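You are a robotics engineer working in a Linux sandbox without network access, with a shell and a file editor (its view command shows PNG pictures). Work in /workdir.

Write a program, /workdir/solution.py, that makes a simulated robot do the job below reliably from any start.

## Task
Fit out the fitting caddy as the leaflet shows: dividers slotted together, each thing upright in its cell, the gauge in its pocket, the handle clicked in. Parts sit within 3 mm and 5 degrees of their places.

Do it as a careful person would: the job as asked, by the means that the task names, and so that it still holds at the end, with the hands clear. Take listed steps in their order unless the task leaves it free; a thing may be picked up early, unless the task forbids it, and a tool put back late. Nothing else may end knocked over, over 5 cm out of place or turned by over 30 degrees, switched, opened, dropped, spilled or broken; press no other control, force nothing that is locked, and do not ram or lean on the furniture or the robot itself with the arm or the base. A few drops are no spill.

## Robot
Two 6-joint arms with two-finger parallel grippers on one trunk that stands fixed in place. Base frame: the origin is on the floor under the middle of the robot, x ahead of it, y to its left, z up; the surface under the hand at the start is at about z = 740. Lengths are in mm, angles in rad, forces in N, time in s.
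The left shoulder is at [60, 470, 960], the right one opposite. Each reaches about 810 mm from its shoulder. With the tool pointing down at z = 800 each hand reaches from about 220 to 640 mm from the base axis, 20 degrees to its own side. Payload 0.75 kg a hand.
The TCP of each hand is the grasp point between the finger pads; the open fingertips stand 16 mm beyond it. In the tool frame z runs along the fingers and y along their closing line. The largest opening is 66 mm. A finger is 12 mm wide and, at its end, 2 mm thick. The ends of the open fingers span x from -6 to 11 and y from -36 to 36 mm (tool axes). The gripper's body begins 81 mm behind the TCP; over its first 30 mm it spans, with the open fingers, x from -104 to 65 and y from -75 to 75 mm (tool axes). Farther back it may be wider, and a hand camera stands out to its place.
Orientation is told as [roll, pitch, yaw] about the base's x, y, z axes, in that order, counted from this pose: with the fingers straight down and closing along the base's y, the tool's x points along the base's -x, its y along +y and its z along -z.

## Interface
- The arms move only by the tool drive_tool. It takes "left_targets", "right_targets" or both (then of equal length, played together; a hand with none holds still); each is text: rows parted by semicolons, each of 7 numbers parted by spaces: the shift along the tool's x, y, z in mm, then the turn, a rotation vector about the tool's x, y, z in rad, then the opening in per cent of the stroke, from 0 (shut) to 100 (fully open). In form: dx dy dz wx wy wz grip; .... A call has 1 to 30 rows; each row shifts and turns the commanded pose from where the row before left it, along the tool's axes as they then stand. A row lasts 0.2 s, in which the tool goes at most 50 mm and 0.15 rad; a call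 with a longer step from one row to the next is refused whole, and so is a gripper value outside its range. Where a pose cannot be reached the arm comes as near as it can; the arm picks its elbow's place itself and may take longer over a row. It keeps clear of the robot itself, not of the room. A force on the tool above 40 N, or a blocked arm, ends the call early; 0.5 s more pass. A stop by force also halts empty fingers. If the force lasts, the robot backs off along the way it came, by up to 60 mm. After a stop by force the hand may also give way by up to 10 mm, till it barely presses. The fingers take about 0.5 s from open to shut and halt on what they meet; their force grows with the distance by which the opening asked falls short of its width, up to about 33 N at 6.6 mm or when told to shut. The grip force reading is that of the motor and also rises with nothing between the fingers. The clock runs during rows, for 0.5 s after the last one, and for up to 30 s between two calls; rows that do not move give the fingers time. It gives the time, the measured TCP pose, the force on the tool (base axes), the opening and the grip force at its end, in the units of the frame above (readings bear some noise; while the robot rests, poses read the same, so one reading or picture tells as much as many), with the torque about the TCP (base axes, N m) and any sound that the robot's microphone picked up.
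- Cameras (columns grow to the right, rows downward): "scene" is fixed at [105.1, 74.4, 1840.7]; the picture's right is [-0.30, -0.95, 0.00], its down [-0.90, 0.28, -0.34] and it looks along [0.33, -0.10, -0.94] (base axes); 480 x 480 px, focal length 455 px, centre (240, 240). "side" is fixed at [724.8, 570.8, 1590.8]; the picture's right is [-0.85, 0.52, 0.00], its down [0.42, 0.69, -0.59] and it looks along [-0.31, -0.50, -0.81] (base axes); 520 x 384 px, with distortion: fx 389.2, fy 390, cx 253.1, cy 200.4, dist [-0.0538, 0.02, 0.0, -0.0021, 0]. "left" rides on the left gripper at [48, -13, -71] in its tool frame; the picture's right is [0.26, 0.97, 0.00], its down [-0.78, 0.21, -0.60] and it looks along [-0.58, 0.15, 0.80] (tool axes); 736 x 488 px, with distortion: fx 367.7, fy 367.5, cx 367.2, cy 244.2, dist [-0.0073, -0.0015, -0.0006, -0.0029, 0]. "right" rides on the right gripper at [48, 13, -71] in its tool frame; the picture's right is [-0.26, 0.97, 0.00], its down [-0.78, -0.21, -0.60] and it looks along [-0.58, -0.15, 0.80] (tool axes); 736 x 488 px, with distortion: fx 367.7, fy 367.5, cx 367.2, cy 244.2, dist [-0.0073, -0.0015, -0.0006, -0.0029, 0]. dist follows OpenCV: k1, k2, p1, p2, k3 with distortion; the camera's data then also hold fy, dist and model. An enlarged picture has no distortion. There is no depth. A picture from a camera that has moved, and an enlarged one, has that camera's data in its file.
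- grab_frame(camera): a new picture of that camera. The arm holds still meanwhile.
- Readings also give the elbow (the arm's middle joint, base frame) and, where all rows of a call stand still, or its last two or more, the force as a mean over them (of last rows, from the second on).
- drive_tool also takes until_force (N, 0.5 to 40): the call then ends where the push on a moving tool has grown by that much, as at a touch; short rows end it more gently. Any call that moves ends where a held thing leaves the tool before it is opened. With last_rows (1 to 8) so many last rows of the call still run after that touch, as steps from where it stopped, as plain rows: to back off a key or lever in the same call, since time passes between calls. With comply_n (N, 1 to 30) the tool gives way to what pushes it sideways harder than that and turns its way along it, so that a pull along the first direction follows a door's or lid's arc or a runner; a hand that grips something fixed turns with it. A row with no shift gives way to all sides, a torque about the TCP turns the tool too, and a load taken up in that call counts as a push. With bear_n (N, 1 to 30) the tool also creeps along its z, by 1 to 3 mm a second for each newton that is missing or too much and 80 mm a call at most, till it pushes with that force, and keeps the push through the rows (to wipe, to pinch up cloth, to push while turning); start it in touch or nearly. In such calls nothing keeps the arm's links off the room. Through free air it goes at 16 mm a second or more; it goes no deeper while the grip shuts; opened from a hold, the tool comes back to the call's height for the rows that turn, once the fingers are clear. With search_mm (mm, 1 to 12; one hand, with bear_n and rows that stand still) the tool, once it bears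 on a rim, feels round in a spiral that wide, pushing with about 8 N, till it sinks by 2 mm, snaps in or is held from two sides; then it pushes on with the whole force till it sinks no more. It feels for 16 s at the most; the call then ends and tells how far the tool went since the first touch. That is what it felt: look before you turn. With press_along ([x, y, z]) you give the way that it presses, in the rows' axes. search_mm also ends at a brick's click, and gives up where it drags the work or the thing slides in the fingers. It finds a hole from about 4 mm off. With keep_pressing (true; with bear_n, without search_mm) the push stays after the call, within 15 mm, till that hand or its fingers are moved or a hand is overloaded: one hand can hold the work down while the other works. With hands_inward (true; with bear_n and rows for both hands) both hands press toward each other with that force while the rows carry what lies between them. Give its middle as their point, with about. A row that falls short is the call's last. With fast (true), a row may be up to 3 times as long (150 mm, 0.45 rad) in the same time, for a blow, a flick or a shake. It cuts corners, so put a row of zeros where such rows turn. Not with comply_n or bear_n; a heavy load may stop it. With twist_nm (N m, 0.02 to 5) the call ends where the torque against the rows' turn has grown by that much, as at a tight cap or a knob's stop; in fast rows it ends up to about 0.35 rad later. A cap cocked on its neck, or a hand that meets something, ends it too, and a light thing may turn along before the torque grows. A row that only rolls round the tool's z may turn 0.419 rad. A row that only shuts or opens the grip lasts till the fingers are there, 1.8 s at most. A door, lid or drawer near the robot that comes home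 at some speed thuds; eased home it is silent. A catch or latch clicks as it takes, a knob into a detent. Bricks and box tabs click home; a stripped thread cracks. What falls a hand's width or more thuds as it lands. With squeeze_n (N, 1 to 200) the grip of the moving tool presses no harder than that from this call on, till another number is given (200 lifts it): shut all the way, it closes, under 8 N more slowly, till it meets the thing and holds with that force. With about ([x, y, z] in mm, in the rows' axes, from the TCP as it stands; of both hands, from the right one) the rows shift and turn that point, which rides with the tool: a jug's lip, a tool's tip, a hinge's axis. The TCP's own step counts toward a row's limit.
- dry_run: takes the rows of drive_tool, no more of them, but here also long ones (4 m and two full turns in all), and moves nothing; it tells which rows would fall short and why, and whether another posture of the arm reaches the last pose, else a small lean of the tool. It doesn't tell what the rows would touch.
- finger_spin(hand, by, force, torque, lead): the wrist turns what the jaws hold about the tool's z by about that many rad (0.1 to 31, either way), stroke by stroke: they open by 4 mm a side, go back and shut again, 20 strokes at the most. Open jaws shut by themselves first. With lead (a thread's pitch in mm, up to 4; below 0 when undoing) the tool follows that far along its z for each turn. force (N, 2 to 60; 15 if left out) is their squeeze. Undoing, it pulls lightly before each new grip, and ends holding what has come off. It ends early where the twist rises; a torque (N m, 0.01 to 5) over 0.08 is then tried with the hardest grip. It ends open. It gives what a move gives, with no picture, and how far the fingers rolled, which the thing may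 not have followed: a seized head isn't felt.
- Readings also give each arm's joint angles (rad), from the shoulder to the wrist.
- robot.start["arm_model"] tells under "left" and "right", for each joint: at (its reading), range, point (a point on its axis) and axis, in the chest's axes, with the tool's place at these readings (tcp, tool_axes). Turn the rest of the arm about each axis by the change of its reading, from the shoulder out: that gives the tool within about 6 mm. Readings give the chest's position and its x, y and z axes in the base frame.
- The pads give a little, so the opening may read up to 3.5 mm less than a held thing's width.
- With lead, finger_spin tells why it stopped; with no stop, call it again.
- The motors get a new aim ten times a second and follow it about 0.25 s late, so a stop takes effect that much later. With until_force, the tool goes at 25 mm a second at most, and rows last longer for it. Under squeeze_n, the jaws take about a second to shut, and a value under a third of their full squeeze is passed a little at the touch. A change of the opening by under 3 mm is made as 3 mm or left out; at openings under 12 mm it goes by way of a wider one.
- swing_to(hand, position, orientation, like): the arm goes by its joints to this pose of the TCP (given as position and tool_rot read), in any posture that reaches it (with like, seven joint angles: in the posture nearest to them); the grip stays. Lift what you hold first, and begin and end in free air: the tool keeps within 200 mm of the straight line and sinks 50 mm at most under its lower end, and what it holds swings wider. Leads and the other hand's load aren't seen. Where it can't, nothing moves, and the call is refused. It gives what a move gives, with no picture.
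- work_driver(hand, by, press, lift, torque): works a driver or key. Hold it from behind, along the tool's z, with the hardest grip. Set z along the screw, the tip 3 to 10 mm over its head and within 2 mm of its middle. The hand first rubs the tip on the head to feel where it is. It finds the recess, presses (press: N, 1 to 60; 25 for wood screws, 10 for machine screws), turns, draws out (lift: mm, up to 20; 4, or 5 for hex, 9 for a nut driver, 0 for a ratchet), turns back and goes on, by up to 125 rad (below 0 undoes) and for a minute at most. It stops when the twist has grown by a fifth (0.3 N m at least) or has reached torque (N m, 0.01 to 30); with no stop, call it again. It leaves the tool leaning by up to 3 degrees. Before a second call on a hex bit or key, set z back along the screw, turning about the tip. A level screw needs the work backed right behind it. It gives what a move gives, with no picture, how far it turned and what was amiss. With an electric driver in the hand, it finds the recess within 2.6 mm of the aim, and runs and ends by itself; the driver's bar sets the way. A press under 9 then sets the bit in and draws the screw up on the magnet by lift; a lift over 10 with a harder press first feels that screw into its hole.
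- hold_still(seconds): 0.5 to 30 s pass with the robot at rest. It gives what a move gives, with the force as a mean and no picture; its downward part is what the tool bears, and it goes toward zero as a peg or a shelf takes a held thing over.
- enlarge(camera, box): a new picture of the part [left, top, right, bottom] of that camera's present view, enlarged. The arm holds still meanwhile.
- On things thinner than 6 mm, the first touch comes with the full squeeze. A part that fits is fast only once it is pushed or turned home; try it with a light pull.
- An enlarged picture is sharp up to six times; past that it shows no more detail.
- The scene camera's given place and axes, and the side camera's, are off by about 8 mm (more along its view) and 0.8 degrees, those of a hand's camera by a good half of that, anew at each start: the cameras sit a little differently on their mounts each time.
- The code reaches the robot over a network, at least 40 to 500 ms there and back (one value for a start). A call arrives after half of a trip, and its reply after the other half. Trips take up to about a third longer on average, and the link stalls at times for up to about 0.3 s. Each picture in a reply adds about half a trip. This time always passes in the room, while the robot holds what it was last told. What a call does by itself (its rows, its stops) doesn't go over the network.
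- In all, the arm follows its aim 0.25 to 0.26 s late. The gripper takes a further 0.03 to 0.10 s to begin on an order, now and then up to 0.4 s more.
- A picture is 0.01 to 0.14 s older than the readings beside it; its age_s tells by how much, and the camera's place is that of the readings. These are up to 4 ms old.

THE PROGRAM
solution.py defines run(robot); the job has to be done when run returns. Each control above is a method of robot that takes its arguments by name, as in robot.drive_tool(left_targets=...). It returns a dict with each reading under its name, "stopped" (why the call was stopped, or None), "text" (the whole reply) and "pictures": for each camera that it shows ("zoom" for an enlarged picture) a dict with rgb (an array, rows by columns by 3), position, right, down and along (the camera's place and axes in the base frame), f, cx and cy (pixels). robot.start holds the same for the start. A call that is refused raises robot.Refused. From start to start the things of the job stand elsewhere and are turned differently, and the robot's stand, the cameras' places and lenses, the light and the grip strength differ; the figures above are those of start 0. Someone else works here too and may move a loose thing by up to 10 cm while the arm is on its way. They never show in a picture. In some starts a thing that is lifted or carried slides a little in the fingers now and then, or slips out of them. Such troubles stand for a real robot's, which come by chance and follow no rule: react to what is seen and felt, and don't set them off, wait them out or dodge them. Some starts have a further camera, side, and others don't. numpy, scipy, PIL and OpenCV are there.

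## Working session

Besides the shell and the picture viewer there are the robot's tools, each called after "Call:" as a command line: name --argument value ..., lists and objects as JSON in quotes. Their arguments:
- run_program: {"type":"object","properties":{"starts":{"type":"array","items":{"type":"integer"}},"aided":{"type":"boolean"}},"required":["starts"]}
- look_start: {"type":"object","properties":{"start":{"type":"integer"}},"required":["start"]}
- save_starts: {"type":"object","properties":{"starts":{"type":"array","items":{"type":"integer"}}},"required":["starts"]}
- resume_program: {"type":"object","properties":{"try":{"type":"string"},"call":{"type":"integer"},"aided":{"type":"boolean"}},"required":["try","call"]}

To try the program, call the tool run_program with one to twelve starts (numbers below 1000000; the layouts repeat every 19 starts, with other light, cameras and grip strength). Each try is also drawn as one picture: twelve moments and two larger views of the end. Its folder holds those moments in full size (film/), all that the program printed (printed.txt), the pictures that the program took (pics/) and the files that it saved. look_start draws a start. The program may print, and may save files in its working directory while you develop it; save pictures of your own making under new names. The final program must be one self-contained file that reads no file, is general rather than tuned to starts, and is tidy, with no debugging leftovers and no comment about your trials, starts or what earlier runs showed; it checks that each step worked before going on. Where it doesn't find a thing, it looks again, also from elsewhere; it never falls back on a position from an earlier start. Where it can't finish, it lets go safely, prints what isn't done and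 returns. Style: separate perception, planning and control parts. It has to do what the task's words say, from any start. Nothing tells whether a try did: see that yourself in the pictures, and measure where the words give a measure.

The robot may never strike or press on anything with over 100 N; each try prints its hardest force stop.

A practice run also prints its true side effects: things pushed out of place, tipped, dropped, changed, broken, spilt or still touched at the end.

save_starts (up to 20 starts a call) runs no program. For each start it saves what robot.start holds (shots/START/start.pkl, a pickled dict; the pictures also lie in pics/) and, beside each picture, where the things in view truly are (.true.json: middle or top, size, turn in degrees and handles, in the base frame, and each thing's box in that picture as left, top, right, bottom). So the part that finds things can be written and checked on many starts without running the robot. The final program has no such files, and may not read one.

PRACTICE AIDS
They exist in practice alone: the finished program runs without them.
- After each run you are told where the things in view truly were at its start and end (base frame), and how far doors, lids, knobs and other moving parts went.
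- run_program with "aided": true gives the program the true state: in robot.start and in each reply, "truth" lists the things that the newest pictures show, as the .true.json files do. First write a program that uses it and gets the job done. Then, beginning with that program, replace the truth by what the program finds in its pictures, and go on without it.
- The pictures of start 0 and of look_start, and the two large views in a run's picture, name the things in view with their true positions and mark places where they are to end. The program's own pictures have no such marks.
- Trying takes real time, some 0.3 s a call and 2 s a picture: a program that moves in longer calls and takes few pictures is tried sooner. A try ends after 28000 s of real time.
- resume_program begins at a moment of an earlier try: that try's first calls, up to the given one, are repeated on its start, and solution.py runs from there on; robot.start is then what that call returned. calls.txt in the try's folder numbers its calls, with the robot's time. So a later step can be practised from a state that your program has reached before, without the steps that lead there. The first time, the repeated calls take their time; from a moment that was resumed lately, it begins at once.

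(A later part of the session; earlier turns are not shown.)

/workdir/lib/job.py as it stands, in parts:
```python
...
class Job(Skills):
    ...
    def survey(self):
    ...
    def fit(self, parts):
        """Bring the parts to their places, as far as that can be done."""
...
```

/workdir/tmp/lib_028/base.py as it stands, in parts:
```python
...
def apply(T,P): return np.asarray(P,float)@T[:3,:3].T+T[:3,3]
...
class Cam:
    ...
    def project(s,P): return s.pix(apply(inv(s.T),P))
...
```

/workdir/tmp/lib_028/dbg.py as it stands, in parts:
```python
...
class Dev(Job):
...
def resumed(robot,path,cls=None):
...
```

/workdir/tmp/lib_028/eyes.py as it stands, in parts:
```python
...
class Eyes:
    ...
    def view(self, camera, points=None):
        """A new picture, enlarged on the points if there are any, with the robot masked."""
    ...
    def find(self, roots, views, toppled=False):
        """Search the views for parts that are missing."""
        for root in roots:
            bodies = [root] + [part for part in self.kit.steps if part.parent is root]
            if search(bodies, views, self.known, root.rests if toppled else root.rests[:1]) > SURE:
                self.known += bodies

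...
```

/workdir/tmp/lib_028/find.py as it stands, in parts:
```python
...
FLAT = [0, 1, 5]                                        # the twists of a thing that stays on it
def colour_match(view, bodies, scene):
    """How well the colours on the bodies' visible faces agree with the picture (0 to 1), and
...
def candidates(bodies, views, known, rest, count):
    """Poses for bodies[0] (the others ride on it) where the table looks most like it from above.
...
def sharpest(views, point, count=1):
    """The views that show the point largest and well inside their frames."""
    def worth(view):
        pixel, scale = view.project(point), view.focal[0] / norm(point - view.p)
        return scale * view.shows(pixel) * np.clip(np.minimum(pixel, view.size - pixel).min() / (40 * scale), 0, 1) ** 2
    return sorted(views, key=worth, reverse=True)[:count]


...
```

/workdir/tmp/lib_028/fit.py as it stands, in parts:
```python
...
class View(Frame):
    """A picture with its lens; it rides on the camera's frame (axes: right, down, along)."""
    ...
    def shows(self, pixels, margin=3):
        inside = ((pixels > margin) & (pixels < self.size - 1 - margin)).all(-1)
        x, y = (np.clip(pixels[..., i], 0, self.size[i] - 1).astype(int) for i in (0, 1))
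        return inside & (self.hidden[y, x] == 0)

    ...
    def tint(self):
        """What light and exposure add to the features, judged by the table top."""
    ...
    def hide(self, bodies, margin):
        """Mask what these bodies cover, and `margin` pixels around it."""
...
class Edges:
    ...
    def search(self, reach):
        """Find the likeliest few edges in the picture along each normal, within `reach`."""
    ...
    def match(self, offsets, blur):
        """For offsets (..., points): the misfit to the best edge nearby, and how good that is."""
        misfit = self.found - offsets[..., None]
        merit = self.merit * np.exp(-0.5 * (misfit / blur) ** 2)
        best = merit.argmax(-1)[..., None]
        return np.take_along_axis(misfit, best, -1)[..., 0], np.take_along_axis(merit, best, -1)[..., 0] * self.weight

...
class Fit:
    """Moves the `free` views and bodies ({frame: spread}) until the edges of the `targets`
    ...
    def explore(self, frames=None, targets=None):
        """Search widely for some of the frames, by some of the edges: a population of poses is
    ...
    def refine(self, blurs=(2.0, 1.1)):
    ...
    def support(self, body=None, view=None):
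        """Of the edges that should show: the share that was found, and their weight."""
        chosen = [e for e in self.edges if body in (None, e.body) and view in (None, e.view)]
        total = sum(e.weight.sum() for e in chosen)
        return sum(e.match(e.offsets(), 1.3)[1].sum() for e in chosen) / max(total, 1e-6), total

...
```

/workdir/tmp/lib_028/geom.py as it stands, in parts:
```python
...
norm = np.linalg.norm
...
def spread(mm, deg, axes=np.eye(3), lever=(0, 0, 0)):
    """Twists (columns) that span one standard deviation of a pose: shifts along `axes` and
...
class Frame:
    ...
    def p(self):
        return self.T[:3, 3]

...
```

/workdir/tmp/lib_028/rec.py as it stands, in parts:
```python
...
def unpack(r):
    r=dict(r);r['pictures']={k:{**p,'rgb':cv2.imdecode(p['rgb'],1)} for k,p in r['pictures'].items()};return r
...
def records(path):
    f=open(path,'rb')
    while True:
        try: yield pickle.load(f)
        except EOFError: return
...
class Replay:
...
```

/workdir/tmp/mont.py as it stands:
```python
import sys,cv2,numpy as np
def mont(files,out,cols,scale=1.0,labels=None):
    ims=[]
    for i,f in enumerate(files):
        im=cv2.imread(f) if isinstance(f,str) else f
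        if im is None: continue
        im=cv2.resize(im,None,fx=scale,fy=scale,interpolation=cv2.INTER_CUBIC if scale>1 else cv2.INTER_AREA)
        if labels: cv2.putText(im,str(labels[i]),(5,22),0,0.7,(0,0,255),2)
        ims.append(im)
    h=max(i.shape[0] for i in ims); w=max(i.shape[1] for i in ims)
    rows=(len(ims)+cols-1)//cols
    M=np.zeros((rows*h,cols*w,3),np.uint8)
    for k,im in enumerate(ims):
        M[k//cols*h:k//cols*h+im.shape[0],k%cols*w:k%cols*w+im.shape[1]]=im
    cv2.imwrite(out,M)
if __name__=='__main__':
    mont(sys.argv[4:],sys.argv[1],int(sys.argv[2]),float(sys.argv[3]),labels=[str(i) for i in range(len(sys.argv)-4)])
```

View /workdir/tmp/a.png

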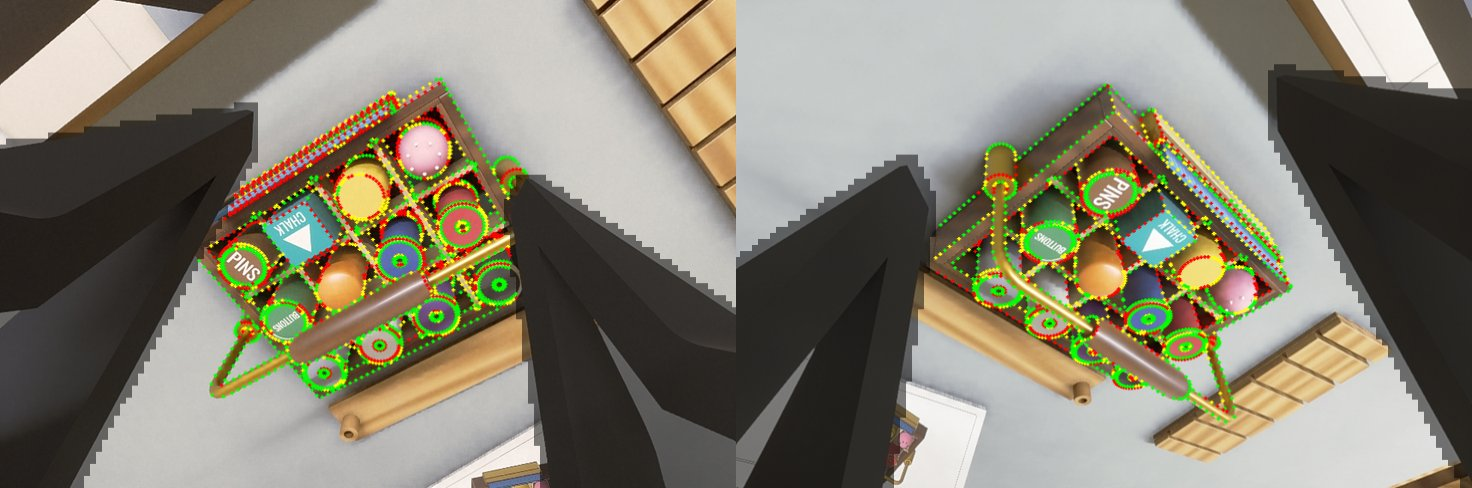

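```bash
cd /workdir; python tmp/mont.py tmp/a.png 3 0.9 runs/029_start47/pics/006_scene.png runs/029_start47/pics/007_zoom.png runs/029_start47/pics/017_right.png runs/029_start45/pics/006_scene.png runs/029_start45/pics/007_zoom.png runs/029_start45/pics/017_right.png
```

```text
[ WARN:0@0.035] global loadsave.cpp:275 findDecoder imread_('runs/029_start45/pics/006_scene.png'): can't open/read file: check file path/integrity
[ WARN:0@0.042] global loadsave.cpp:275 findDecoder imread_('runs/029_start45/pics/017_right.png'): can't open/read file: check file path/integrity
```

View /workdir/tmp/a.png

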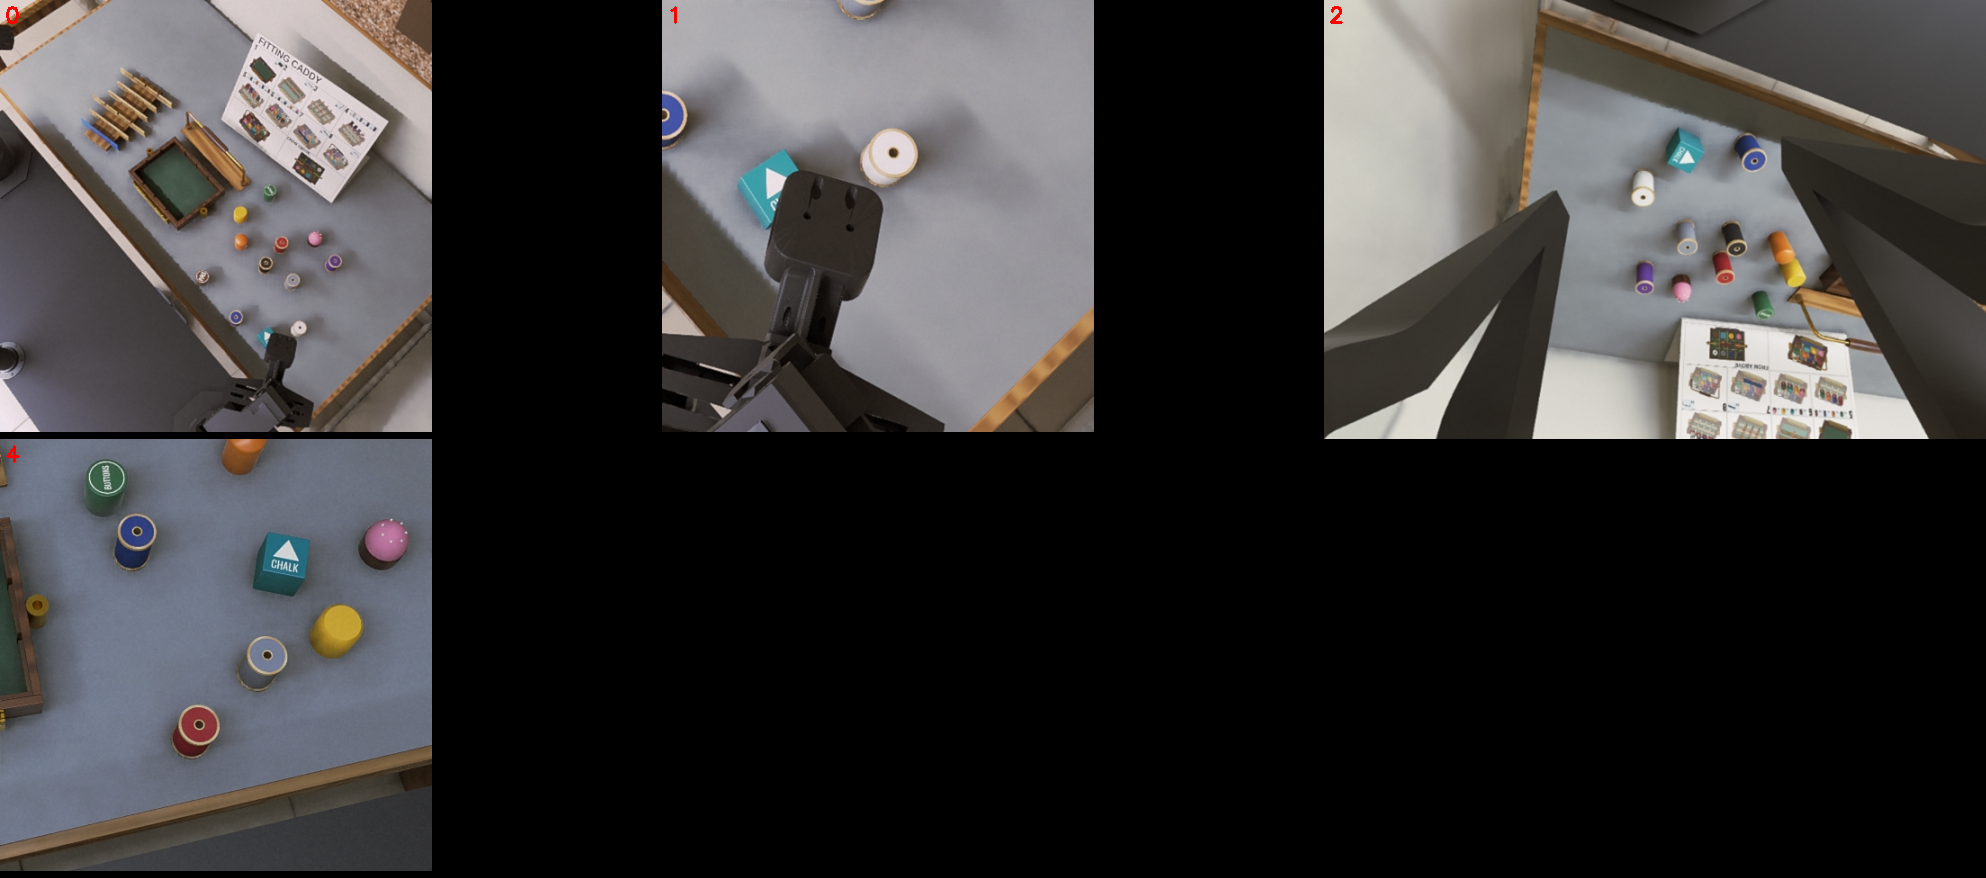

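```bash
cd /workdir; cat > tmp/sv.py <<'E'
import sys;sys.path[:0]=['/workdir/lib']
from dbg import *
import find
os.makedirs('/tmp/w',exist_ok=True);os.chdir('/tmp/w')
J=Dev(rec.Replay(f'/workdir/runs/{sys.argv[1]}/rec.pkl'))
c0=find.credit
def credit(fit,bodies,*a):
    r=c0(fit,bodies,*a)
    if 'reel' in bodies[0].name or 'chalk' in bodies[0].name: print('  ',bodies[0].name,bodies[0].p.round(),'credit %.2f'%r,'support',np.round(fit.support(bodies[0]),2),'colour',np.round(colour_match(fit.views[0],bodies,fit.bodies),2),'tint',fit.views[0].tint())
    return r
find.credit=credit
J.survey()
V=[unpack for unpack in J.pics]
ims=[rec.unpack(r)['pictures'] for n,k,r in list(rec.records(f'/workdir/runs/{sys.argv[1]}/rec.pkl'))[5:14]]
mont([list(p.values())[0]['rgb'][...,::-1].copy() for p in ims],'/workdir/tmp/a.png',5,0.7)
E
OMP_NUM_THREADS=1 python tmp/sv.py 029_start47
```

```text
   black reel [ 445. -245.  740.] credit 0.71 support [  0.69 151.57] colour [0.74 1.  ] tint [0.01 0.08 0.05]
   black reel [ 290. -299.  740.] credit 0.12 support [ 0.17 37.38] colour [0.09 1.  ] tint [-0.12  0.07  0.04]
   black reel [420. 298. 740.] credit 0.17 support [  0.13 137.62] colour [0.22 1.  ] tint [0.18 0.09 0.07]
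   black reel [541. 314. 740.] credit 0.17 support [  0.12 137.43] colour [0.23 1.  ] tint [0.12 0.08 0.08]
   black reel [458. 306. 740.] credit 0.24 support [ 0.27 33.  ] colour [0.21 0.93] tint [-0.12  0.07  0.04]
   blue reel [ 292. -300.  740.] credit 0.32 support [ 0.34 37.38] colour [0.3 1. ] tint [-0.12  0.07  0.04]
   blue reel [ 587. -364.  740.] credit 0.33 support [  0.51 151.72] colour [0.21 1.  ] tint [-0.01  0.07  0.05]
   grey reel [ 393. -426.  740.] credit 0.55 support [  0.48 120.46] colour [0.63 0.85] tint [0.03 0.07 0.06]
   grey reel [808. 180. 740.] credit 0.29 support [ 0.25 33.41] colour [0.34 1.  ] tint [-0.12  0.07  0.04]
   grey reel [ 468. -325.  740.] credit 0.51 support [ 0.42 37.27] colour [0.62 1.  ] tint [-0.12  0.07  0.04]
   grey reel [ 290. -299.  740.] credit 0.21 support [ 0.24 37.38] colour [0.19 1.  ] tint [-0.12  0.07  0.04]
   grey reel [586. 241. 740.] credit 0.19 support [ 0.06 85.94] colour [0.6 0.6] tint [0.1  0.07 0.07]
   white reel [810. 180. 740.] credit 0.37 support [ 0.28 33.39] colour [0.49 1.  ] tint [-0.12  0.07  0.04]
   white reel [828.  52. 740.] credit 0.42 support [ 0.27 34.08] colour [0.65 1.  ] tint [-0.12  0.07  0.04]
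   white reel [ 467. -325.  740.] credit 0.51 support [ 0.55 37.13] colour [0.48 1.  ] tint [-0.12  0.07  0.04]
   white reel [ 437. -156.  740.] credit 0.11 support [  0.18 149.46] colour [0.07 1.  ] tint [0.01 0.08 0.05]
   white reel [821. 140. 740.] credit 0.32 support [ 0.18 33.49] colour [0.57 1.  ] tint [-0.12  0.07  0.04]
   red reel [ 517. -232.  740.] credit 0.73 support [  0.68 136.77] colour [0.79 0.97] tint [-0.    0.08  0.05]
   red reel [701. 110. 740.] credit 0.13 support [  0.13 144.2 ] colour [0.12 1.  ] tint [0.1  0.07 0.07]
   red reel [ 442. -153.  740.] credit 0.11 support [  0.18 149.21] colour [0.07 1.  ] tint [0.01 0.08 0.05]
   red reel [ 491. -254.  740.] credit 0.12 support [ 0.17 37.74] colour [0.09 1.  ] tint [-0.12  0.07  0.04]
   purple reel [ 292. -300.  740.] credit 0.23 support [ 0.27 37.39] colour [0.19 1.  ] tint [-0.12  0.07  0.04]
```

View /workdir/tmp/a.png

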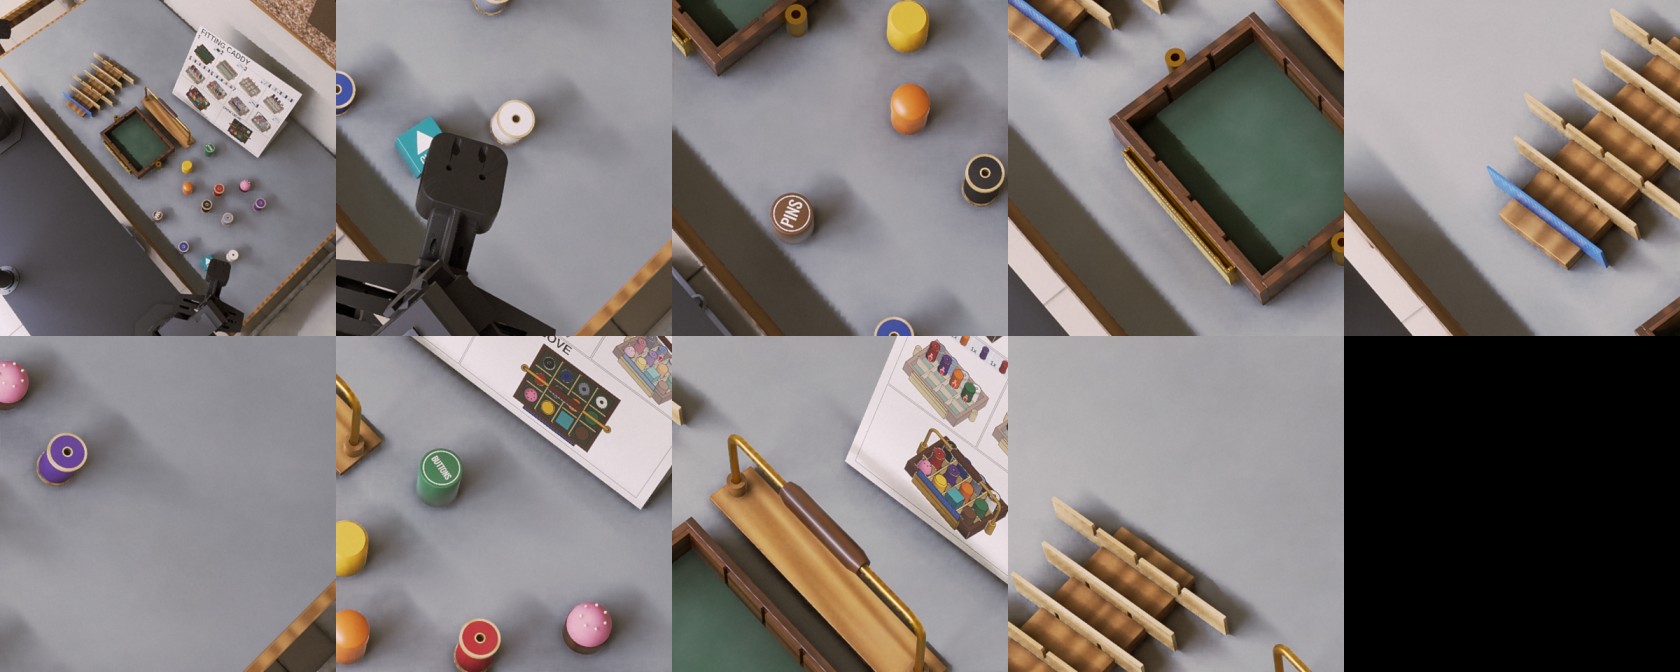

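```bash
cd /workdir; python - <<'E'
import sys;sys.path[:0]=['/workdir/lib']
from dbg import *
import glob
for f in sorted(glob.glob('runs/029*/rec.pkl')):
    H=[]
    for i,(n,k,r) in enumerate(rec.records(f)):
        if n=='drive_tool':
            s='left' if 'left_targets' in k else 'right';H.append((i,s,r['t'],r[s+'_position'],r[s+'_finger_gap'],r[s+'_grip_force'],r.get('heard'),len(k[s+'_targets'].split(';'))))
            if r['stopped']:
                print(f,r['stopped'][:30])
                for h in H[-3:]: print('   ',*h)
E
grep -v '^$' runs/029_start40/printed.txt | sed -n '/^handle/,$p' | head -30 | cut -c1-160;python tmp/mont.py tmp/a.png 2 1.0 $(ls runs/029_start65/pics/*zoom.png | tail -2|head -1) runs/029_start65/film/11*
```

```text
runs/029_start40/rec.pkl stopped in row 9 (left hand): 
    714 left 1252.2 [624.2, 61.3, 851.2] 45.5 0.1 None 5
    716 left 1254.0 [624.6, 61.3, 850.9] 20.0 33.1 None 3
    717 left 1256.7 [623.7, 61.8, 884.6] 0.0 25.7 None 11
runs/029_start45/rec.pkl stopped in row 6 (right hand):
    550 right 962.0 [408.7, -315.8, 782.3] 56.2 0.0 None 5
    552 right 964.4 [407.1, -316.9, 780.8] 35.4 12.8 None 3
    553 right 967.3 [409.2, -316.1, 806.1] 0.0 15.2 None 11
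runs/029_start63/rec.pkl stopped in row 7 (left hand): 
    494 left 996.3 [329.8, -88.7, 790.1] 55.1 0.3 None 13
    496 left 999.4 [330.3, -88.8, 790.6] 37.0 12.0 None 3
    497 left 1002.3 [331.5, -89.0, 817.1] 10.3 0.0 None 11
runs/029_start65/rec.pkl stopped in row 14 (right hand)
    483 left 847.3 [173.1, 473.9, 1128.4] 65.9 0.0 None 19
    484 right 849.5 [563.4, -384.6, 905.1] 34.4 12.4 None 6
    485 right 853.5 [424.0, -76.8, 899.0] 4.4 0.0 None 20
runs/029_start65/rec.pkl stopped in row 11 (right hand)
    682 right 1243.3 [590.2, -17.6, 847.5] 45.9 0.1 None 5
    684 right 1245.1 [590.6, -17.5, 847.7] 20.0 32.6 None 3
    685 right 1248.4 [591.4, -18.7, 893.1] 0.0 23.6 None 11
handle left direct cost 2.9 lean 36 x 0 cpu 159 t 1241
  #135 c711 appro1747 sup 0.82 all 0.69 [-13.3   0.3 -43.3   0.3  -0.5  -0.2]
  #136 c715 appro1754 sup 0.78 all 0.74 [ 1.   0.2  1.8  0.1 -0.1  0.1]
   STOP 717 stopped in row 9 (left hand): the held thing left the tool; the commanded pose is now the measured one
Trying again: the left arm was stopped: stopped in row 9 (left hand): the held thing left the tool; the commanded pose is now the measured one.
REVIEW c719
   missing handle
  saved at call 731
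  saved at call 731
SEEK handle
REVIEW c731
   missing handle
  saved at call 744
handle left direct cost 2.9 lean 36 x 0 cpu 165 t 1283
  #137 c746 appro1747 sup 0.49 all 0.58 [-14.    2.6 -41.3  -0.3  -0.2   0.2]
  #138 c750 appro1754 sup 0.25 all 0.48 [-0.8  1.1 -0.1 -0.2 -0.   0.2]
  #139 c758 slot_1863 sup 0.62/0.67 all 0.57/0.51 gap 19.8 sl [ 4.9  0.1 -6.8 -5.1 -1.1  2.2] [-6.9  8.7 72.2  5.8 -2.7 -0.2]
  #140 c762 slot_1875 sup 0.69/0.65 all 0.62/0.51 gap 19.8 sl [ 5.6 -0.  -7.6 -5.5 -1.   2.4] [-0.9  1.4 32.4  0.3 -1.9 -0. ]
  #141 c766 slot_1875 sup 0.69/0.66 all 0.62/0.51 gap 19.8 sl [ 5.8 -0.2 -7.8 -5.6 -1.   2.3] [-0.6  0.2 32.7  0.1 -2.1  0.1]
  #142 c769 slot_1881 sup 0.70/0.64 all 0.62/0.51 gap 19.8 sl [ 5.7 -0.2 -7.9 -5.7 -0.8  2.4] [ 0.8 -0.4 22.6 -0.1 -2.3 -0. ]
  #143 c772 slot_1881 sup 0.71/0.64 all 0.63/0.51 gap 19.8 sl [ 5.9 -0.2 -7.9 -6.  -1.7  2.3] [ 0.5 -0.3 12.1 -0.  -1.2  0. ]
  #144 c775 slot_1885 sup 0.71/0.60 all 0.62/0.50 gap 19.8 sl [ 5.9 -0.1 -7.9 -6.2 -1.2  2.4] [ 0.8  1.   0.8  0.4  0.1 -0.1]
  #145 c779 slot_1888 sup 0.78/0.59 all 0.63/0.50 [ 0.1  0.6  1.   0.6  0.1 -0.1]
  saved at call 779
  #146 c782 appro1747 sup 0.61 all 0.54 [ -0.7   0.7 -45.7   0.7  -0.3  -0. ]
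  #147 c786 appro1754 sup 0.74 all 0.58 [ 1.3  1.7 -0.3  0.5 -0.1 -0.3]
   press -6.0 force [-3.5  4.9 10. ] moved [-0.9 -0.3 -1.1 -0.1  0.2 -0.1] gap 11.0 None
   press -11.0 force [-4.5  5.6 14. ] moved [-1.4  0.3 -2.  -0.   0.3 -0.1] gap 11.0 snap
   press 0.0 force [ 2.6 -3.5 -1.2] moved [-1.3  0.  -1.1 -0.   0.3 -0.1] gap 10.8 None
  saved at call 792
```

View /workdir/tmp/a.png

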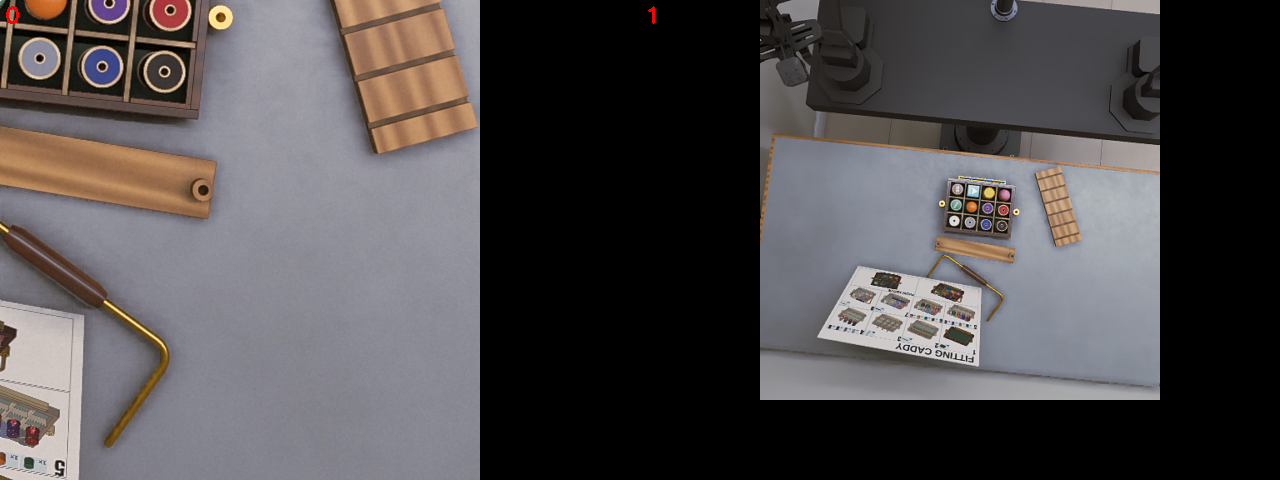

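```bash
cd /workdir; python - <<'E'
import re,glob,numpy as np
for f in sorted(glob.glob('runs/02[789]*/printed.txt')):
    name=None;seen=[];out=[]
    def flush():
        if seen:
            a=np.array(seen)
            if abs(a[:,[0,2]]).max()>2.6 or abs(a[:,4]).max()>3 : out.append((name,a[0],a[-1]))
    for l in open(f):
        m=re.match(r'([a-z][a-z 0-9]*) (left|right) (direct|HANDOVER) cost \S+ lean (\S+)',l)
        if m: flush();name=m[1]+' '+m[4];seen=[]
        m=re.search(r' sl \[([^\]]*)\]',l)
        if m: seen.append([float(x) for x in m[1].split()])
    flush();print(f.split('/')[1],[l.strip()[:40] for l in open(f) if l.startswith('handle')][:1])
    for o in out: print('     ',*o)
E
grep -B6 -A12 "STOP 485" runs/029_start65/printed.txt | cut -c1-150
```

```text
027_start39 ['handle left direct cost 3.2 lean 36 x 0 ']
      long divider 2 12 [ 0.6  2.4  3.2 -1.2 -0.5  1. ] [-0.6  2.8  3.6 -0.9 -0.1  0.7]
      short divider 1 0 [ 0.9  3.   2.9 -0.5  0.6  0.1] [ 1.2  3.   2.8 -0.3  0.8  0.3]
      short divider 3 12 [ 1.7  2.5  3.1 -0.8  0.3  0.9] [ 1.4  2.8  3.3 -0.4  0.2  0.5]
      needle case 12 [-1.5  4.7 -2.9  2.  -0.4 -0.2] [-1.9  4.6 -2.8  2.3 -0.2 -0.2]
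      handle 36 [-0.7  2.7  2.5  1.2 -0.7 -0.4] [-0.7  2.9  2.6  0.3 -1.2 -0. ]
027_start41 ['handle left direct cost 2.3 lean 32 x 0 ']
      short divider 2 0 [-0.2  0.2 -0.9  0.6 -0.1  0.1] [-0.1  0.3 -1.1  0.5 -3.4 -0.1]
      red reel 12 [-2.1 -0.1 -2.7 -0.1 -0.   0. ] [-1.9 -0.2 -2.9 -0.  -0.   0. ]
      needle case 28 [ 0.4 -0.  -2.8 -0.6 -0.4  0.2] [-0.1  0.2 -2.4 -1.3  0.9  0.3]
      yellow pot 28 [-3.  -0.  -0.3 -0.2  0.   0.1] [-3.1 -0.2 -0.8  0.3 -0.1 -0.1]
028_start43 ['handle left direct cost 9.0 lean 57 x -0']
      pincushion 41 [ 0.8  0.3 -2.7  0.9  0.1 -0.4] [ 1.1  0.  -2.7  0.4 -0.1 -0.2]
028_start44 ['handle right direct cost 4.8 lean 46 x 0']
      needle case 0 [-1.2 -0.3 -3.5 -0.2  0.3 -0. ] [-1.5 -0.3 -3.1 -0.4  1.3 -0. ]
      button pot 21 [-3.4  0.1 -4.8 -0.1 -0.5  0. ] [-3.3  0.1 -5.  -0.2 -0.1  0. ]
      yellow pot 21 [-1.4  0.  -3.1  0.1  0.1 -0. ] [-1.5  0.  -3.3  0.1  0.3 -0. ]
      pin pot 21 [-0.3  0.1 -3.1 -0.4  0.5  0.1] [-0.2 -0.  -3.2 -0.3  0.5  0. ]
028_start46 ['handle right direct cost 3.8 lean 40 x 0']
028_start58 ['handle left direct cost 3.1 lean 36 x 0 ']
      blue reel 28 [ 2.9 -0.1 -0.3  0.3  0.3 -0.1] [ 3.  -0.2 -0.5  0.4  0.  -0.1]
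      pincushion 28 [ 0.  -0.1 -0.9 -0.2 -0.1  0.1] [-0.2 -0.3 -0.7 -1.2  3.3  0.4]
029_start40 ['handle left direct cost 2.9 lean 36 x 0 ']
      long divider 2 0 [-1.1 -0.   4.4 -0.9  6.  -0.3] [-1.2  0.   4.1 -0.3  3.7 -0.4]
      black reel 21 [-4.5 -0.1 -3.2 -0.5 -0.5  0.1] [-4.5 -0.1 -3.2 -0.5 -0.6  0.1]
      button pot 12 [ 2.6 -0.1  5.   0.   0.2 -0. ] [ 2.5 -0.   5.1 -0.4 -0.4  0. ]
      handle 36 [ 4.9  0.1 -6.8 -5.1 -1.1  2.2] [ 5.9 -0.1 -7.9 -6.2 -1.2  2.4]
029_start42 ['handle left direct cost 1.5 lean 26 x 0 ']
      pincushion 12 [-3.8  0.1 -3.  -0.4  0.5  0. ] [-3.8  0.  -2.9 -1.4 -0.1  0.1]
      handle 26 [ 0.7 -0.  -2.2  0.5  0.  -0.3] [ 0.6 -0.2 -2.7  1.   1.1 -0.6]
029_start45 ['handle left direct cost 0.7 lean 15 x 0 ']
      long divider 1 0 [-1.3  0.   0.6 -0.3  0.  -0. ] [-0.7 -0.   0.5 -1.3 -5.1  0.3]
      long divider 2 0 [ 0.5  0.   3.6 -0.1  3.3  0. ] [ 0.5  0.   3.7 -0.3  2.  -0.1]
      black reel 0 [-1.8 -0.  -3.7 -0.9 -0.4 -0. ] [-1.8 -0.  -3.8 -0.9 -0.7 -0. ]
      red reel 12 [-1.4  0.1 -3.8  0.  -0.4 -0. ] [-1.5  0.1 -3.6  0.  -0.3  0. ]
      purple reel 0 [-2.  -0.1 -2.7 -0.2 -0.4 -0. ] [-1.9 -0.1 -2.9 -0.2 -0.4 -0. ]
      needle case 35 [-2.9  0.1  0.6 -0.2  1.1  0. ] [-3.   0.   0.5  0.5  1.1 -0.2]
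      pin pot 21 [ 1.4 -0.1  2.5  0.3 -2.  -0.1] [ 1.1 -0.   2.7 -0.2 -2.7  0. ]
      gauge 0 [ 0.4 -0.3  4.7  0.9 -0.6  0. ] [ 0.6  0.1  5.3 -0.1 -0.2 -0.3]
029_start47 ['handle left direct cost 1.0 lean 19 x 0 ']
      long divider 1 0 [ 0.5 -0.  -0.7 -0.2  0.3  0.1] [ 1.3  0.1 -1.1 -0.1 -5.5 -0.1]
      short divider 1 0 [-1.3  0.1 -1.2  0.1  0.1  0.1] [-0.7  0.2 -1.6  0.2 -4.6 -0.1]
      black reel 0 [-2.6  0.  -3.1 -0.2 -0.8  0. ] [-2.5  0.  -3.3 -0.  -0.7  0. ]
      black reel 0 [-0.6  0.  -4.2  0.   0.1  0. ] [-0.6  0.1 -4.3 -0.   0.2  0. ]
      pincushion 12 [-1.9 -0.2 -3.6 -0.4  0.2  0. ] [-1.9 -0.2 -2.9 -2.1 -1.3  0.2]
      yellow pot 0 [ 2.6  0.2  5.  -0.3  0.3  0. ] [ 2.5  0.1  4.9 -0.3  0.3  0. ]
029_start52 ['handle left direct cost 2.6 lean 32 x 0 ']
      long divider 2 12 [-1.6 -0.3 -3.6 -0.2  0.  -0.1] [-1.5 -0.4 -4.1 -0.4 -0.1  0.1]
      short divider 3 12 [-0.3 -0.1 -1.2  0.4  4.5 -0.2] [-0.7 -0.1 -1.1  0.2  4.8 -0.3]
      blue reel 21 [-1.9 -0.  -2.3  0.   0.1 -0. ] [-1.7 -0.  -2.7 -0.   0.1  0. ]
029_start56 ['handle left direct cost 0.7 lean 15 x 0 ']
      blue reel 0 [-1.7  0.  -4.   0.  -0.3  0. ] [-1.6  0.  -4.4 -0.1 -0.5  0. ]
      purple reel 0 [-0.9 -0.1 -2.4  0.3 -0.2 -0. ] [-0.7 -0.1 -2.7  0.3 -0.2 -0. ]
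      purple reel 0 [-0.9  0.1 -2.4  0.2 -0.5  0. ] [-0.8  0.1 -2.8  0.1 -0.7  0. ]
      pin pot 12 [-0.9 -0.1 -3.1 -0.1  0.   0. ] [-1.4 -0.1 -2.7 -0.1 -0.8 -0. ]
      handle 15 [-0.1  0.1  0.1 -0.2  0.4 -0.2] [ 0.1 -0.   0.2 -0.5  4.  -0.2]
029_start63 ['handle right direct cost 4.7 lean 46 x 0']
      long divider 1 0 [-1.3  0.1 -1.1 -0.4 -0.3 -0. ] [-0.7  0.1 -1.5 -0.4 -7.8 -0.2]
      purple reel 21 [ 1.1 -0.   8.4 -0.1  0.3  0. ] [ 1.1 -0.1  8.3 -0.1  0.4  0. ]
      button pot 21 [-3.7 -0.  -3.5  0.1 -0.1 -0. ] [-3.5  0.1 -3.7  0.5  0.5 -0.1]
      pincushion 0 [-0.3 -0.  -2.5 -0.   0.5 -0. ] [-0.1 -0.3 -2.7  0.   1.5 -0. ]
      chalk box 0 [-1.4 -0.  -2.8 -0.1 -0.2 -0.2] [-1.5 -0.  -2.6 -0.1 -0.  -0.2]
029_start65 ['handle right direct cost 3.8 lean 40 x 0']
      short divider 3 35 [-0.4  0.1 -0.2 -0.1  3.5  0.2] [-0.4  0.2 -0.5 -0.2  3.5  0.1]
  #90 c465 set_d1830 sup 0.38/0.59 all 0.49/0.60 gap 36.6 sl [ 1.2  0.   0.8 -1.2 -0.1  0.2] [ 0.9  1.   0.1  0.2 -0.2  0. ]
  #91 c469 set_d1838 sup 0.58/0.59 all 0.52/0.60 [ 0.8  0.5  0.   0.   0.  -0. ]
  saved at call 469
pincushion right direct cost 2.9 lean 21 x 0 cpu 93 t 816
  #92 c474 appro1747 sup 0.69 all 0.69 [-16.4  -1.5 -42.6  -0.   -0.    0. ]
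  #93 c480 appro1754 sup 0.60 all 0.60 [-0.   0.1  0.1 -0.1 -0.1  0. ]
   STOP 485 stopped in row 14 (right hand): the held thing left the tool; the commanded pose is now the measured one
Trying again: the right arm was stopped: stopped in row 14 (right hand): the held thing left the tool; the commanded pose is now the measured one.
REVIEW c486
   found pincushion [ 435. -178.  740.] tilt 0 moved ?
  saved at call 497
pincushion right direct cost 2.9 lean 21 x 0 cpu 104 t 861
  #94 c500 appro1747 sup 0.63 all 0.57 [-16.9  -1.3 -43.    0.1   0.1  -0.1]
  #95 c504 appro1754 sup 0.60 all 0.60 [-0.   0.1 -0.5  0.  -0.  -0. ]
  #96 c512 set_d1820 sup 0.54/0.59 all 0.62/0.55 gap 34.4 sl [ 0.   0.  -0.2 -0.1  1.   0. ] [ 0.9  1.1 63.7  0.3  0.4 -0. ]
  #97 c518 set_d1825 sup 0.48/0.55 all 0.60/0.57 gap 34.4 sl [ 0.2  0.1 -0.3 -0.3  1.2  0.1] [ 1.5  1.1  6.7  0.2 -0.   0. ]
  #98 c523 set_d1830 sup 0.52/0.56 all 0.63/0.58 gap 34.4 sl [ 0.3  0.1  0.  -0.4  1.1  0.1] [ 0.3  1.2  0.4  0.3 -0.3  0. ]
  #99 c527 set_d1838 sup 0.46/0.56 all 0.60/0.58 [1.5 0.9 0.  0.  0.  0. ]
  saved at call 527
```

```bash
cd /workdir
cat lib/solids.py | sed -n 95,154p; cat > tmp/col.py <<'E'
import sys;sys.path[:0]=['/workdir/lib']
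from dbg import *
import glob
os.makedirs('/tmp/w',exist_ok=True);os.chdir('/tmp/w')
def ring(view,part,r,h=55.0):
    a=np.linspace(0,2*np.pi,40,endpoint=False);P=apply(part.T,np.array([(x*np.cos(t),x*np.sin(t),h) for x in r for t in a]))
    px=view.project(P);ok=view.shows(px)
    v=cv2.remap(view.image,px[None].astype(np.float32),None,cv2.INTER_LINEAR)[0]
    return np.median(v[ok],0) if ok.sum()>10 else np.full(3,np.nan)
out=[]
for f in sorted(glob.glob('/workdir/runs/02[789]_*/')):
    run=f.split('/')[-2]
    st=pickle.load(open(sorted(glob.glob(f+'state_1?.pkl'))[0],'rb')) if run!='029_start47' else pickle.load(open(sorted(glob.glob(f+'state_[3-9]?.pkl'))[-1],'rb'))
    J=resumed(None,st)
    R=[rec.unpack(r) for n,k,r in itertools.islice(rec.records(f+'rec.pkl'),5,14)]
    views=[View(list(r['pictures'].values())[0],J.eyes.overhead) for r in R]
    for p in J.kit.things[:6]:
        v=sharpest(views,apply(p.T,p.centre))[0]
        Fit([v],[p],J.eyes.known,{p:spread(3,3)[:,FLAT]}).explore().refine()
        out.append((run,'over',p.name,v.focal[0]/norm(v.p-p.p),ring(v,p,(8,10,12)),ring(v,p,(15.9,)),v.tint()))
    for L in rec.records(f+'looks.pkl'):
        if L['tag'].startswith('appro') and 'reel' in L['args'][1]:
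            J=resumed(None,L);arm=J.arms[L['args'][0]=='right'];p=[t for t in J.kit.things if t.name==L['args'][1]][0]
            if arm.hand.p[2]-p.p[2]<70: continue
            pic=rec.unpack(L['pics'])['pictures'][0];v=View(pic,arm.camera);v.hide([arm.hand],6)
            Fit([v],[p],J.eyes.known,{p:spread(8,3)[:,:3]}).explore().refine()
            out.append((run,'hand',p.name,v.focal[0]/norm(v.p-p.p),ring(v,p,(8,10,12)),ring(v,p,(15.9,)),v.tint()))
pickle.dump(out,open('/workdir/tmp/col.pkl','wb'))
for kind in('over','hand'):
  for c in 'black blue grey white red purple'.split():
    A=np.array([np.r_[o[4]-o[6],o[4]-o[5]] for o in out if o[1]==kind and o[2].startswith(c) and o[0]!='029_start47'])
    print(kind,c,len(A),'abs',np.nanmean(A,0)[:3],np.nanstd(A,0)[:3],'rel',np.nanmean(A,0)[3:],np.nanstd(A,0)[3:],'Lrange',np.nanmin(A,0)[[0,3]],np.nanmax(A,0)[[0,3]])
for o in out:
    if o[0]=='029_start47': print(o[1:3],round(o[3],1),o[4]-o[6],o[4]-o[5])
E
OMP_NUM_THREADS=1 python tmp/col.py
```

```text
def prism(outline, axis, span, material):
    """A convex outline drawn out along the axis with the given index."""
    return Block([np.insert(np.array(p, float), axis, s) for p in outline for s in span], material)


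def lathe(profile, material, x=0.0, y=0.0):
    """An upright solid of revolution from a list of (radius, height)."""
    return [Round((x, y, h0), (x, y, h1), r0, r1, material, rims=(0, 1) if i == 0 else (1,))
            for i, ((r0, h0), (r1, h1)) in enumerate(zip(profile, profile[1:]))]


def disc(radius, height, material, x=0.0, y=0.0):
    """A round mark on a level face."""
    return Round((x, y, height - 0.05), (x, y, height), radius, radius, material, rims=(1,))


class Body(Frame):
    """A list of solids at a pose."""

    def __init__(self, name, solids, T=np.eye(4), parent=None):
        super().__init__(T, parent)
        self.name = name
        self.set_solids(solids)

    def set_solids(self, solids):
        self.solids = solids
        self.centres = np.array([s.centre for s in solids])
        self.radii = np.array([s.radius for s in solids])
        self.centre = (self.centres.min(0) + self.centres.max(0)) / 2
        self.radius = (norm(self.centres - self.centre, axis=1) + self.radii).max()

    def distance(self, points):
        """Signed distances of points (base frame) from the body; a lower bound beyond corners."""
        local = apply(inv(self.T), points)
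        return np.min([s.distance(local) for s in self.solids], axis=0)


def cast(bodies, eye, rays):
    """For unit rays from the eye: depth, normal, material and body index of the first hit."""
    count = len(rays)
    depth, normal = np.full(count, np.inf), np.tile(Z, (count, 1))
    material, owner = np.full(count, 'table', object), np.full(count, -1)
    for index, body in enumerate(bodies):
        R, origin = body.T[:3, :3], apply(inv(body.T), eye)
        local, to_centre = rays @ R, body.centre - origin
        near = np.flatnonzero(to_centre @ to_centre - np.maximum(local @ to_centre, 0) ** 2 < body.radius ** 2)
        if not len(near):
            continue
        offsets = body.centres - origin
        passing = (offsets ** 2).sum(1) - (local[near] @ offsets.T) ** 2 < body.radii ** 2
        for k in np.flatnonzero(passing.any(0)):
            rows = near[passing[:, k]]
            t, n = body.solids[k].hit(origin, local[rows])
            closer = t < depth[rows]
            rows = rows[closer]
            depth[rows], normal[rows] = t[closer], n[closer] @ R.T
            material[rows], owner[rows] = body.solids[k].material, index
    return depth, normal, material, owner
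over black 13 abs [ 4.31  0.   -0.02] [0.04 0.01 0.02] rel [-1.04 -0.08 -0.22] [0.01 0.02 0.02] Lrange [ 4.22 -1.06] [ 4.34 -1.  ]
over blue 13 abs [ 4.63 -0.22 -0.59] [0.03 0.04 0.04] rel [-0.72 -0.28 -0.69] [0.06 0.05 0.09] Lrange [ 4.58 -0.79] [ 4.69 -0.52]
over grey 13 abs [ 5.16 -0.07 -0.14] [0.04 0.01 0.01] rel [-0.2  -0.13 -0.28] [0.02 0.01 0.03] Lrange [ 5.07 -0.25] [ 5.25 -0.17]
over white 13 abs [ 5.56 -0.03 -0.02] [0.06 0.02 0.02] rel [ 0.22 -0.09 -0.17] [0.06 0.03 0.04] Lrange [5.45 0.13] [5.65 0.36]
over red 13 abs [ 4.65  0.91 -0.08] [0.03 0.03 0.02] rel [-0.75  0.79 -0.24] [0.02 0.03 0.02] Lrange [ 4.58 -0.78] [ 4.7  -0.71]
over purple 13 abs [ 4.71  0.27 -0.67] [0.02 0.01 0.04] rel [-0.63  0.19 -0.76] [0.06 0.01 0.1 ] Lrange [ 4.67 -0.67] [ 4.75 -0.41]
hand black 22 abs [ 4.2   0.01 -0.03] [0.24 0.02 0.02] rel [-0.93 -0.09 -0.26] [0.29 0.03 0.09] Lrange [ 3.97 -1.08] [4.92 0.02]
hand blue 15 abs [ 4.42 -0.23 -0.56] [0.11 0.01 0.05] rel [-0.72 -0.34 -0.81] [0.03 0.02 0.04] Lrange [ 4.22 -0.78] [ 4.58 -0.69]
hand grey 13 abs [ 4.99 -0.05 -0.13] [0.09 0.01 0.02] rel [-0.2  -0.15 -0.36] [0.04 0.01 0.05] Lrange [ 4.75 -0.3 ] [ 5.15 -0.14]
hand white 14 abs [ 5.4  -0.03 -0.04] [0.11 0.02 0.02] rel [ 0.27 -0.13 -0.26] [0.1  0.05 0.09] Lrange [5.14 0.01] [5.62 0.37]
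hand red 16 abs [ 4.46  0.9  -0.09] [0.11 0.04 0.03] rel [-0.71  0.8  -0.3 ] [0.04 0.05 0.04] Lrange [ 4.29 -0.79] [ 4.66 -0.62]
hand purple 15 abs [ 4.57  0.28 -0.65] [0.09 0.01 0.05] rel [-0.64  0.18 -0.88] [0.04 0.02 0.05] Lrange [ 4.41 -0.71] [ 4.7  -0.56]
('over', 'black reel') 1.5 [ 4.24  0.   -0.05] [-1.01 -0.05 -0.25]
('over', 'blue reel') 1.5 [ 4.68  0.27 -0.74] [-0.61  0.23 -0.82]
('over', 'grey reel') 1.5 [ 5.43 -0.03 -0.07] [ 0.15 -0.06 -0.17]
('over', 'white reel') 0.4 [ 5.19 -0.04 -0.1 ] [-0.03 -0.04 -0.1 ]
('over', 'red reel') 1.6 [ 4.62  0.93 -0.12] [-0.7   0.86 -0.24]
('over', 'purple reel') 0.4 [ 4.73 -0.08 -0.49] [-0.4  -0.11 -0.39]
('hand', 'black reel') 2.1 [ 4.28 -0.   -0.04] [-1.03 -0.06 -0.29]
('hand', 'black reel') 2.0 [ 4.31  0.   -0.03] [-1.06 -0.08 -0.28]
('hand', 'blue reel') 2.1 [ 4.68  0.28 -0.72] [-0.63  0.21 -0.95]
('hand', 'blue reel') 2.0 [ 4.8   0.27 -0.74] [-0.62  0.23 -0.93]
('hand', 'grey reel') 2.4 [ 5.43 -0.03 -0.06] [ 0.12 -0.06 -0.14]
('hand', 'white reel') 2.3 [ 5.22 -0.08 -0.15] [-0.1  -0.15 -0.37]
('hand', 'red reel') 2.0 [ 4.57  0.95 -0.09] [-0.74  0.89 -0.29]
('hand', 'red reel') 2.1 [ 4.67  0.95 -0.1 ] [-0.75  0.9  -0.31]
('hand', 'purple reel') 2.0 [ 4.62 -0.24 -0.65] [-0.69 -0.29 -0.83]
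('hand', 'purple reel') 2.0 [ 4.67 -0.25 -0.64] [-0.7  -0.32 -0.88]
```

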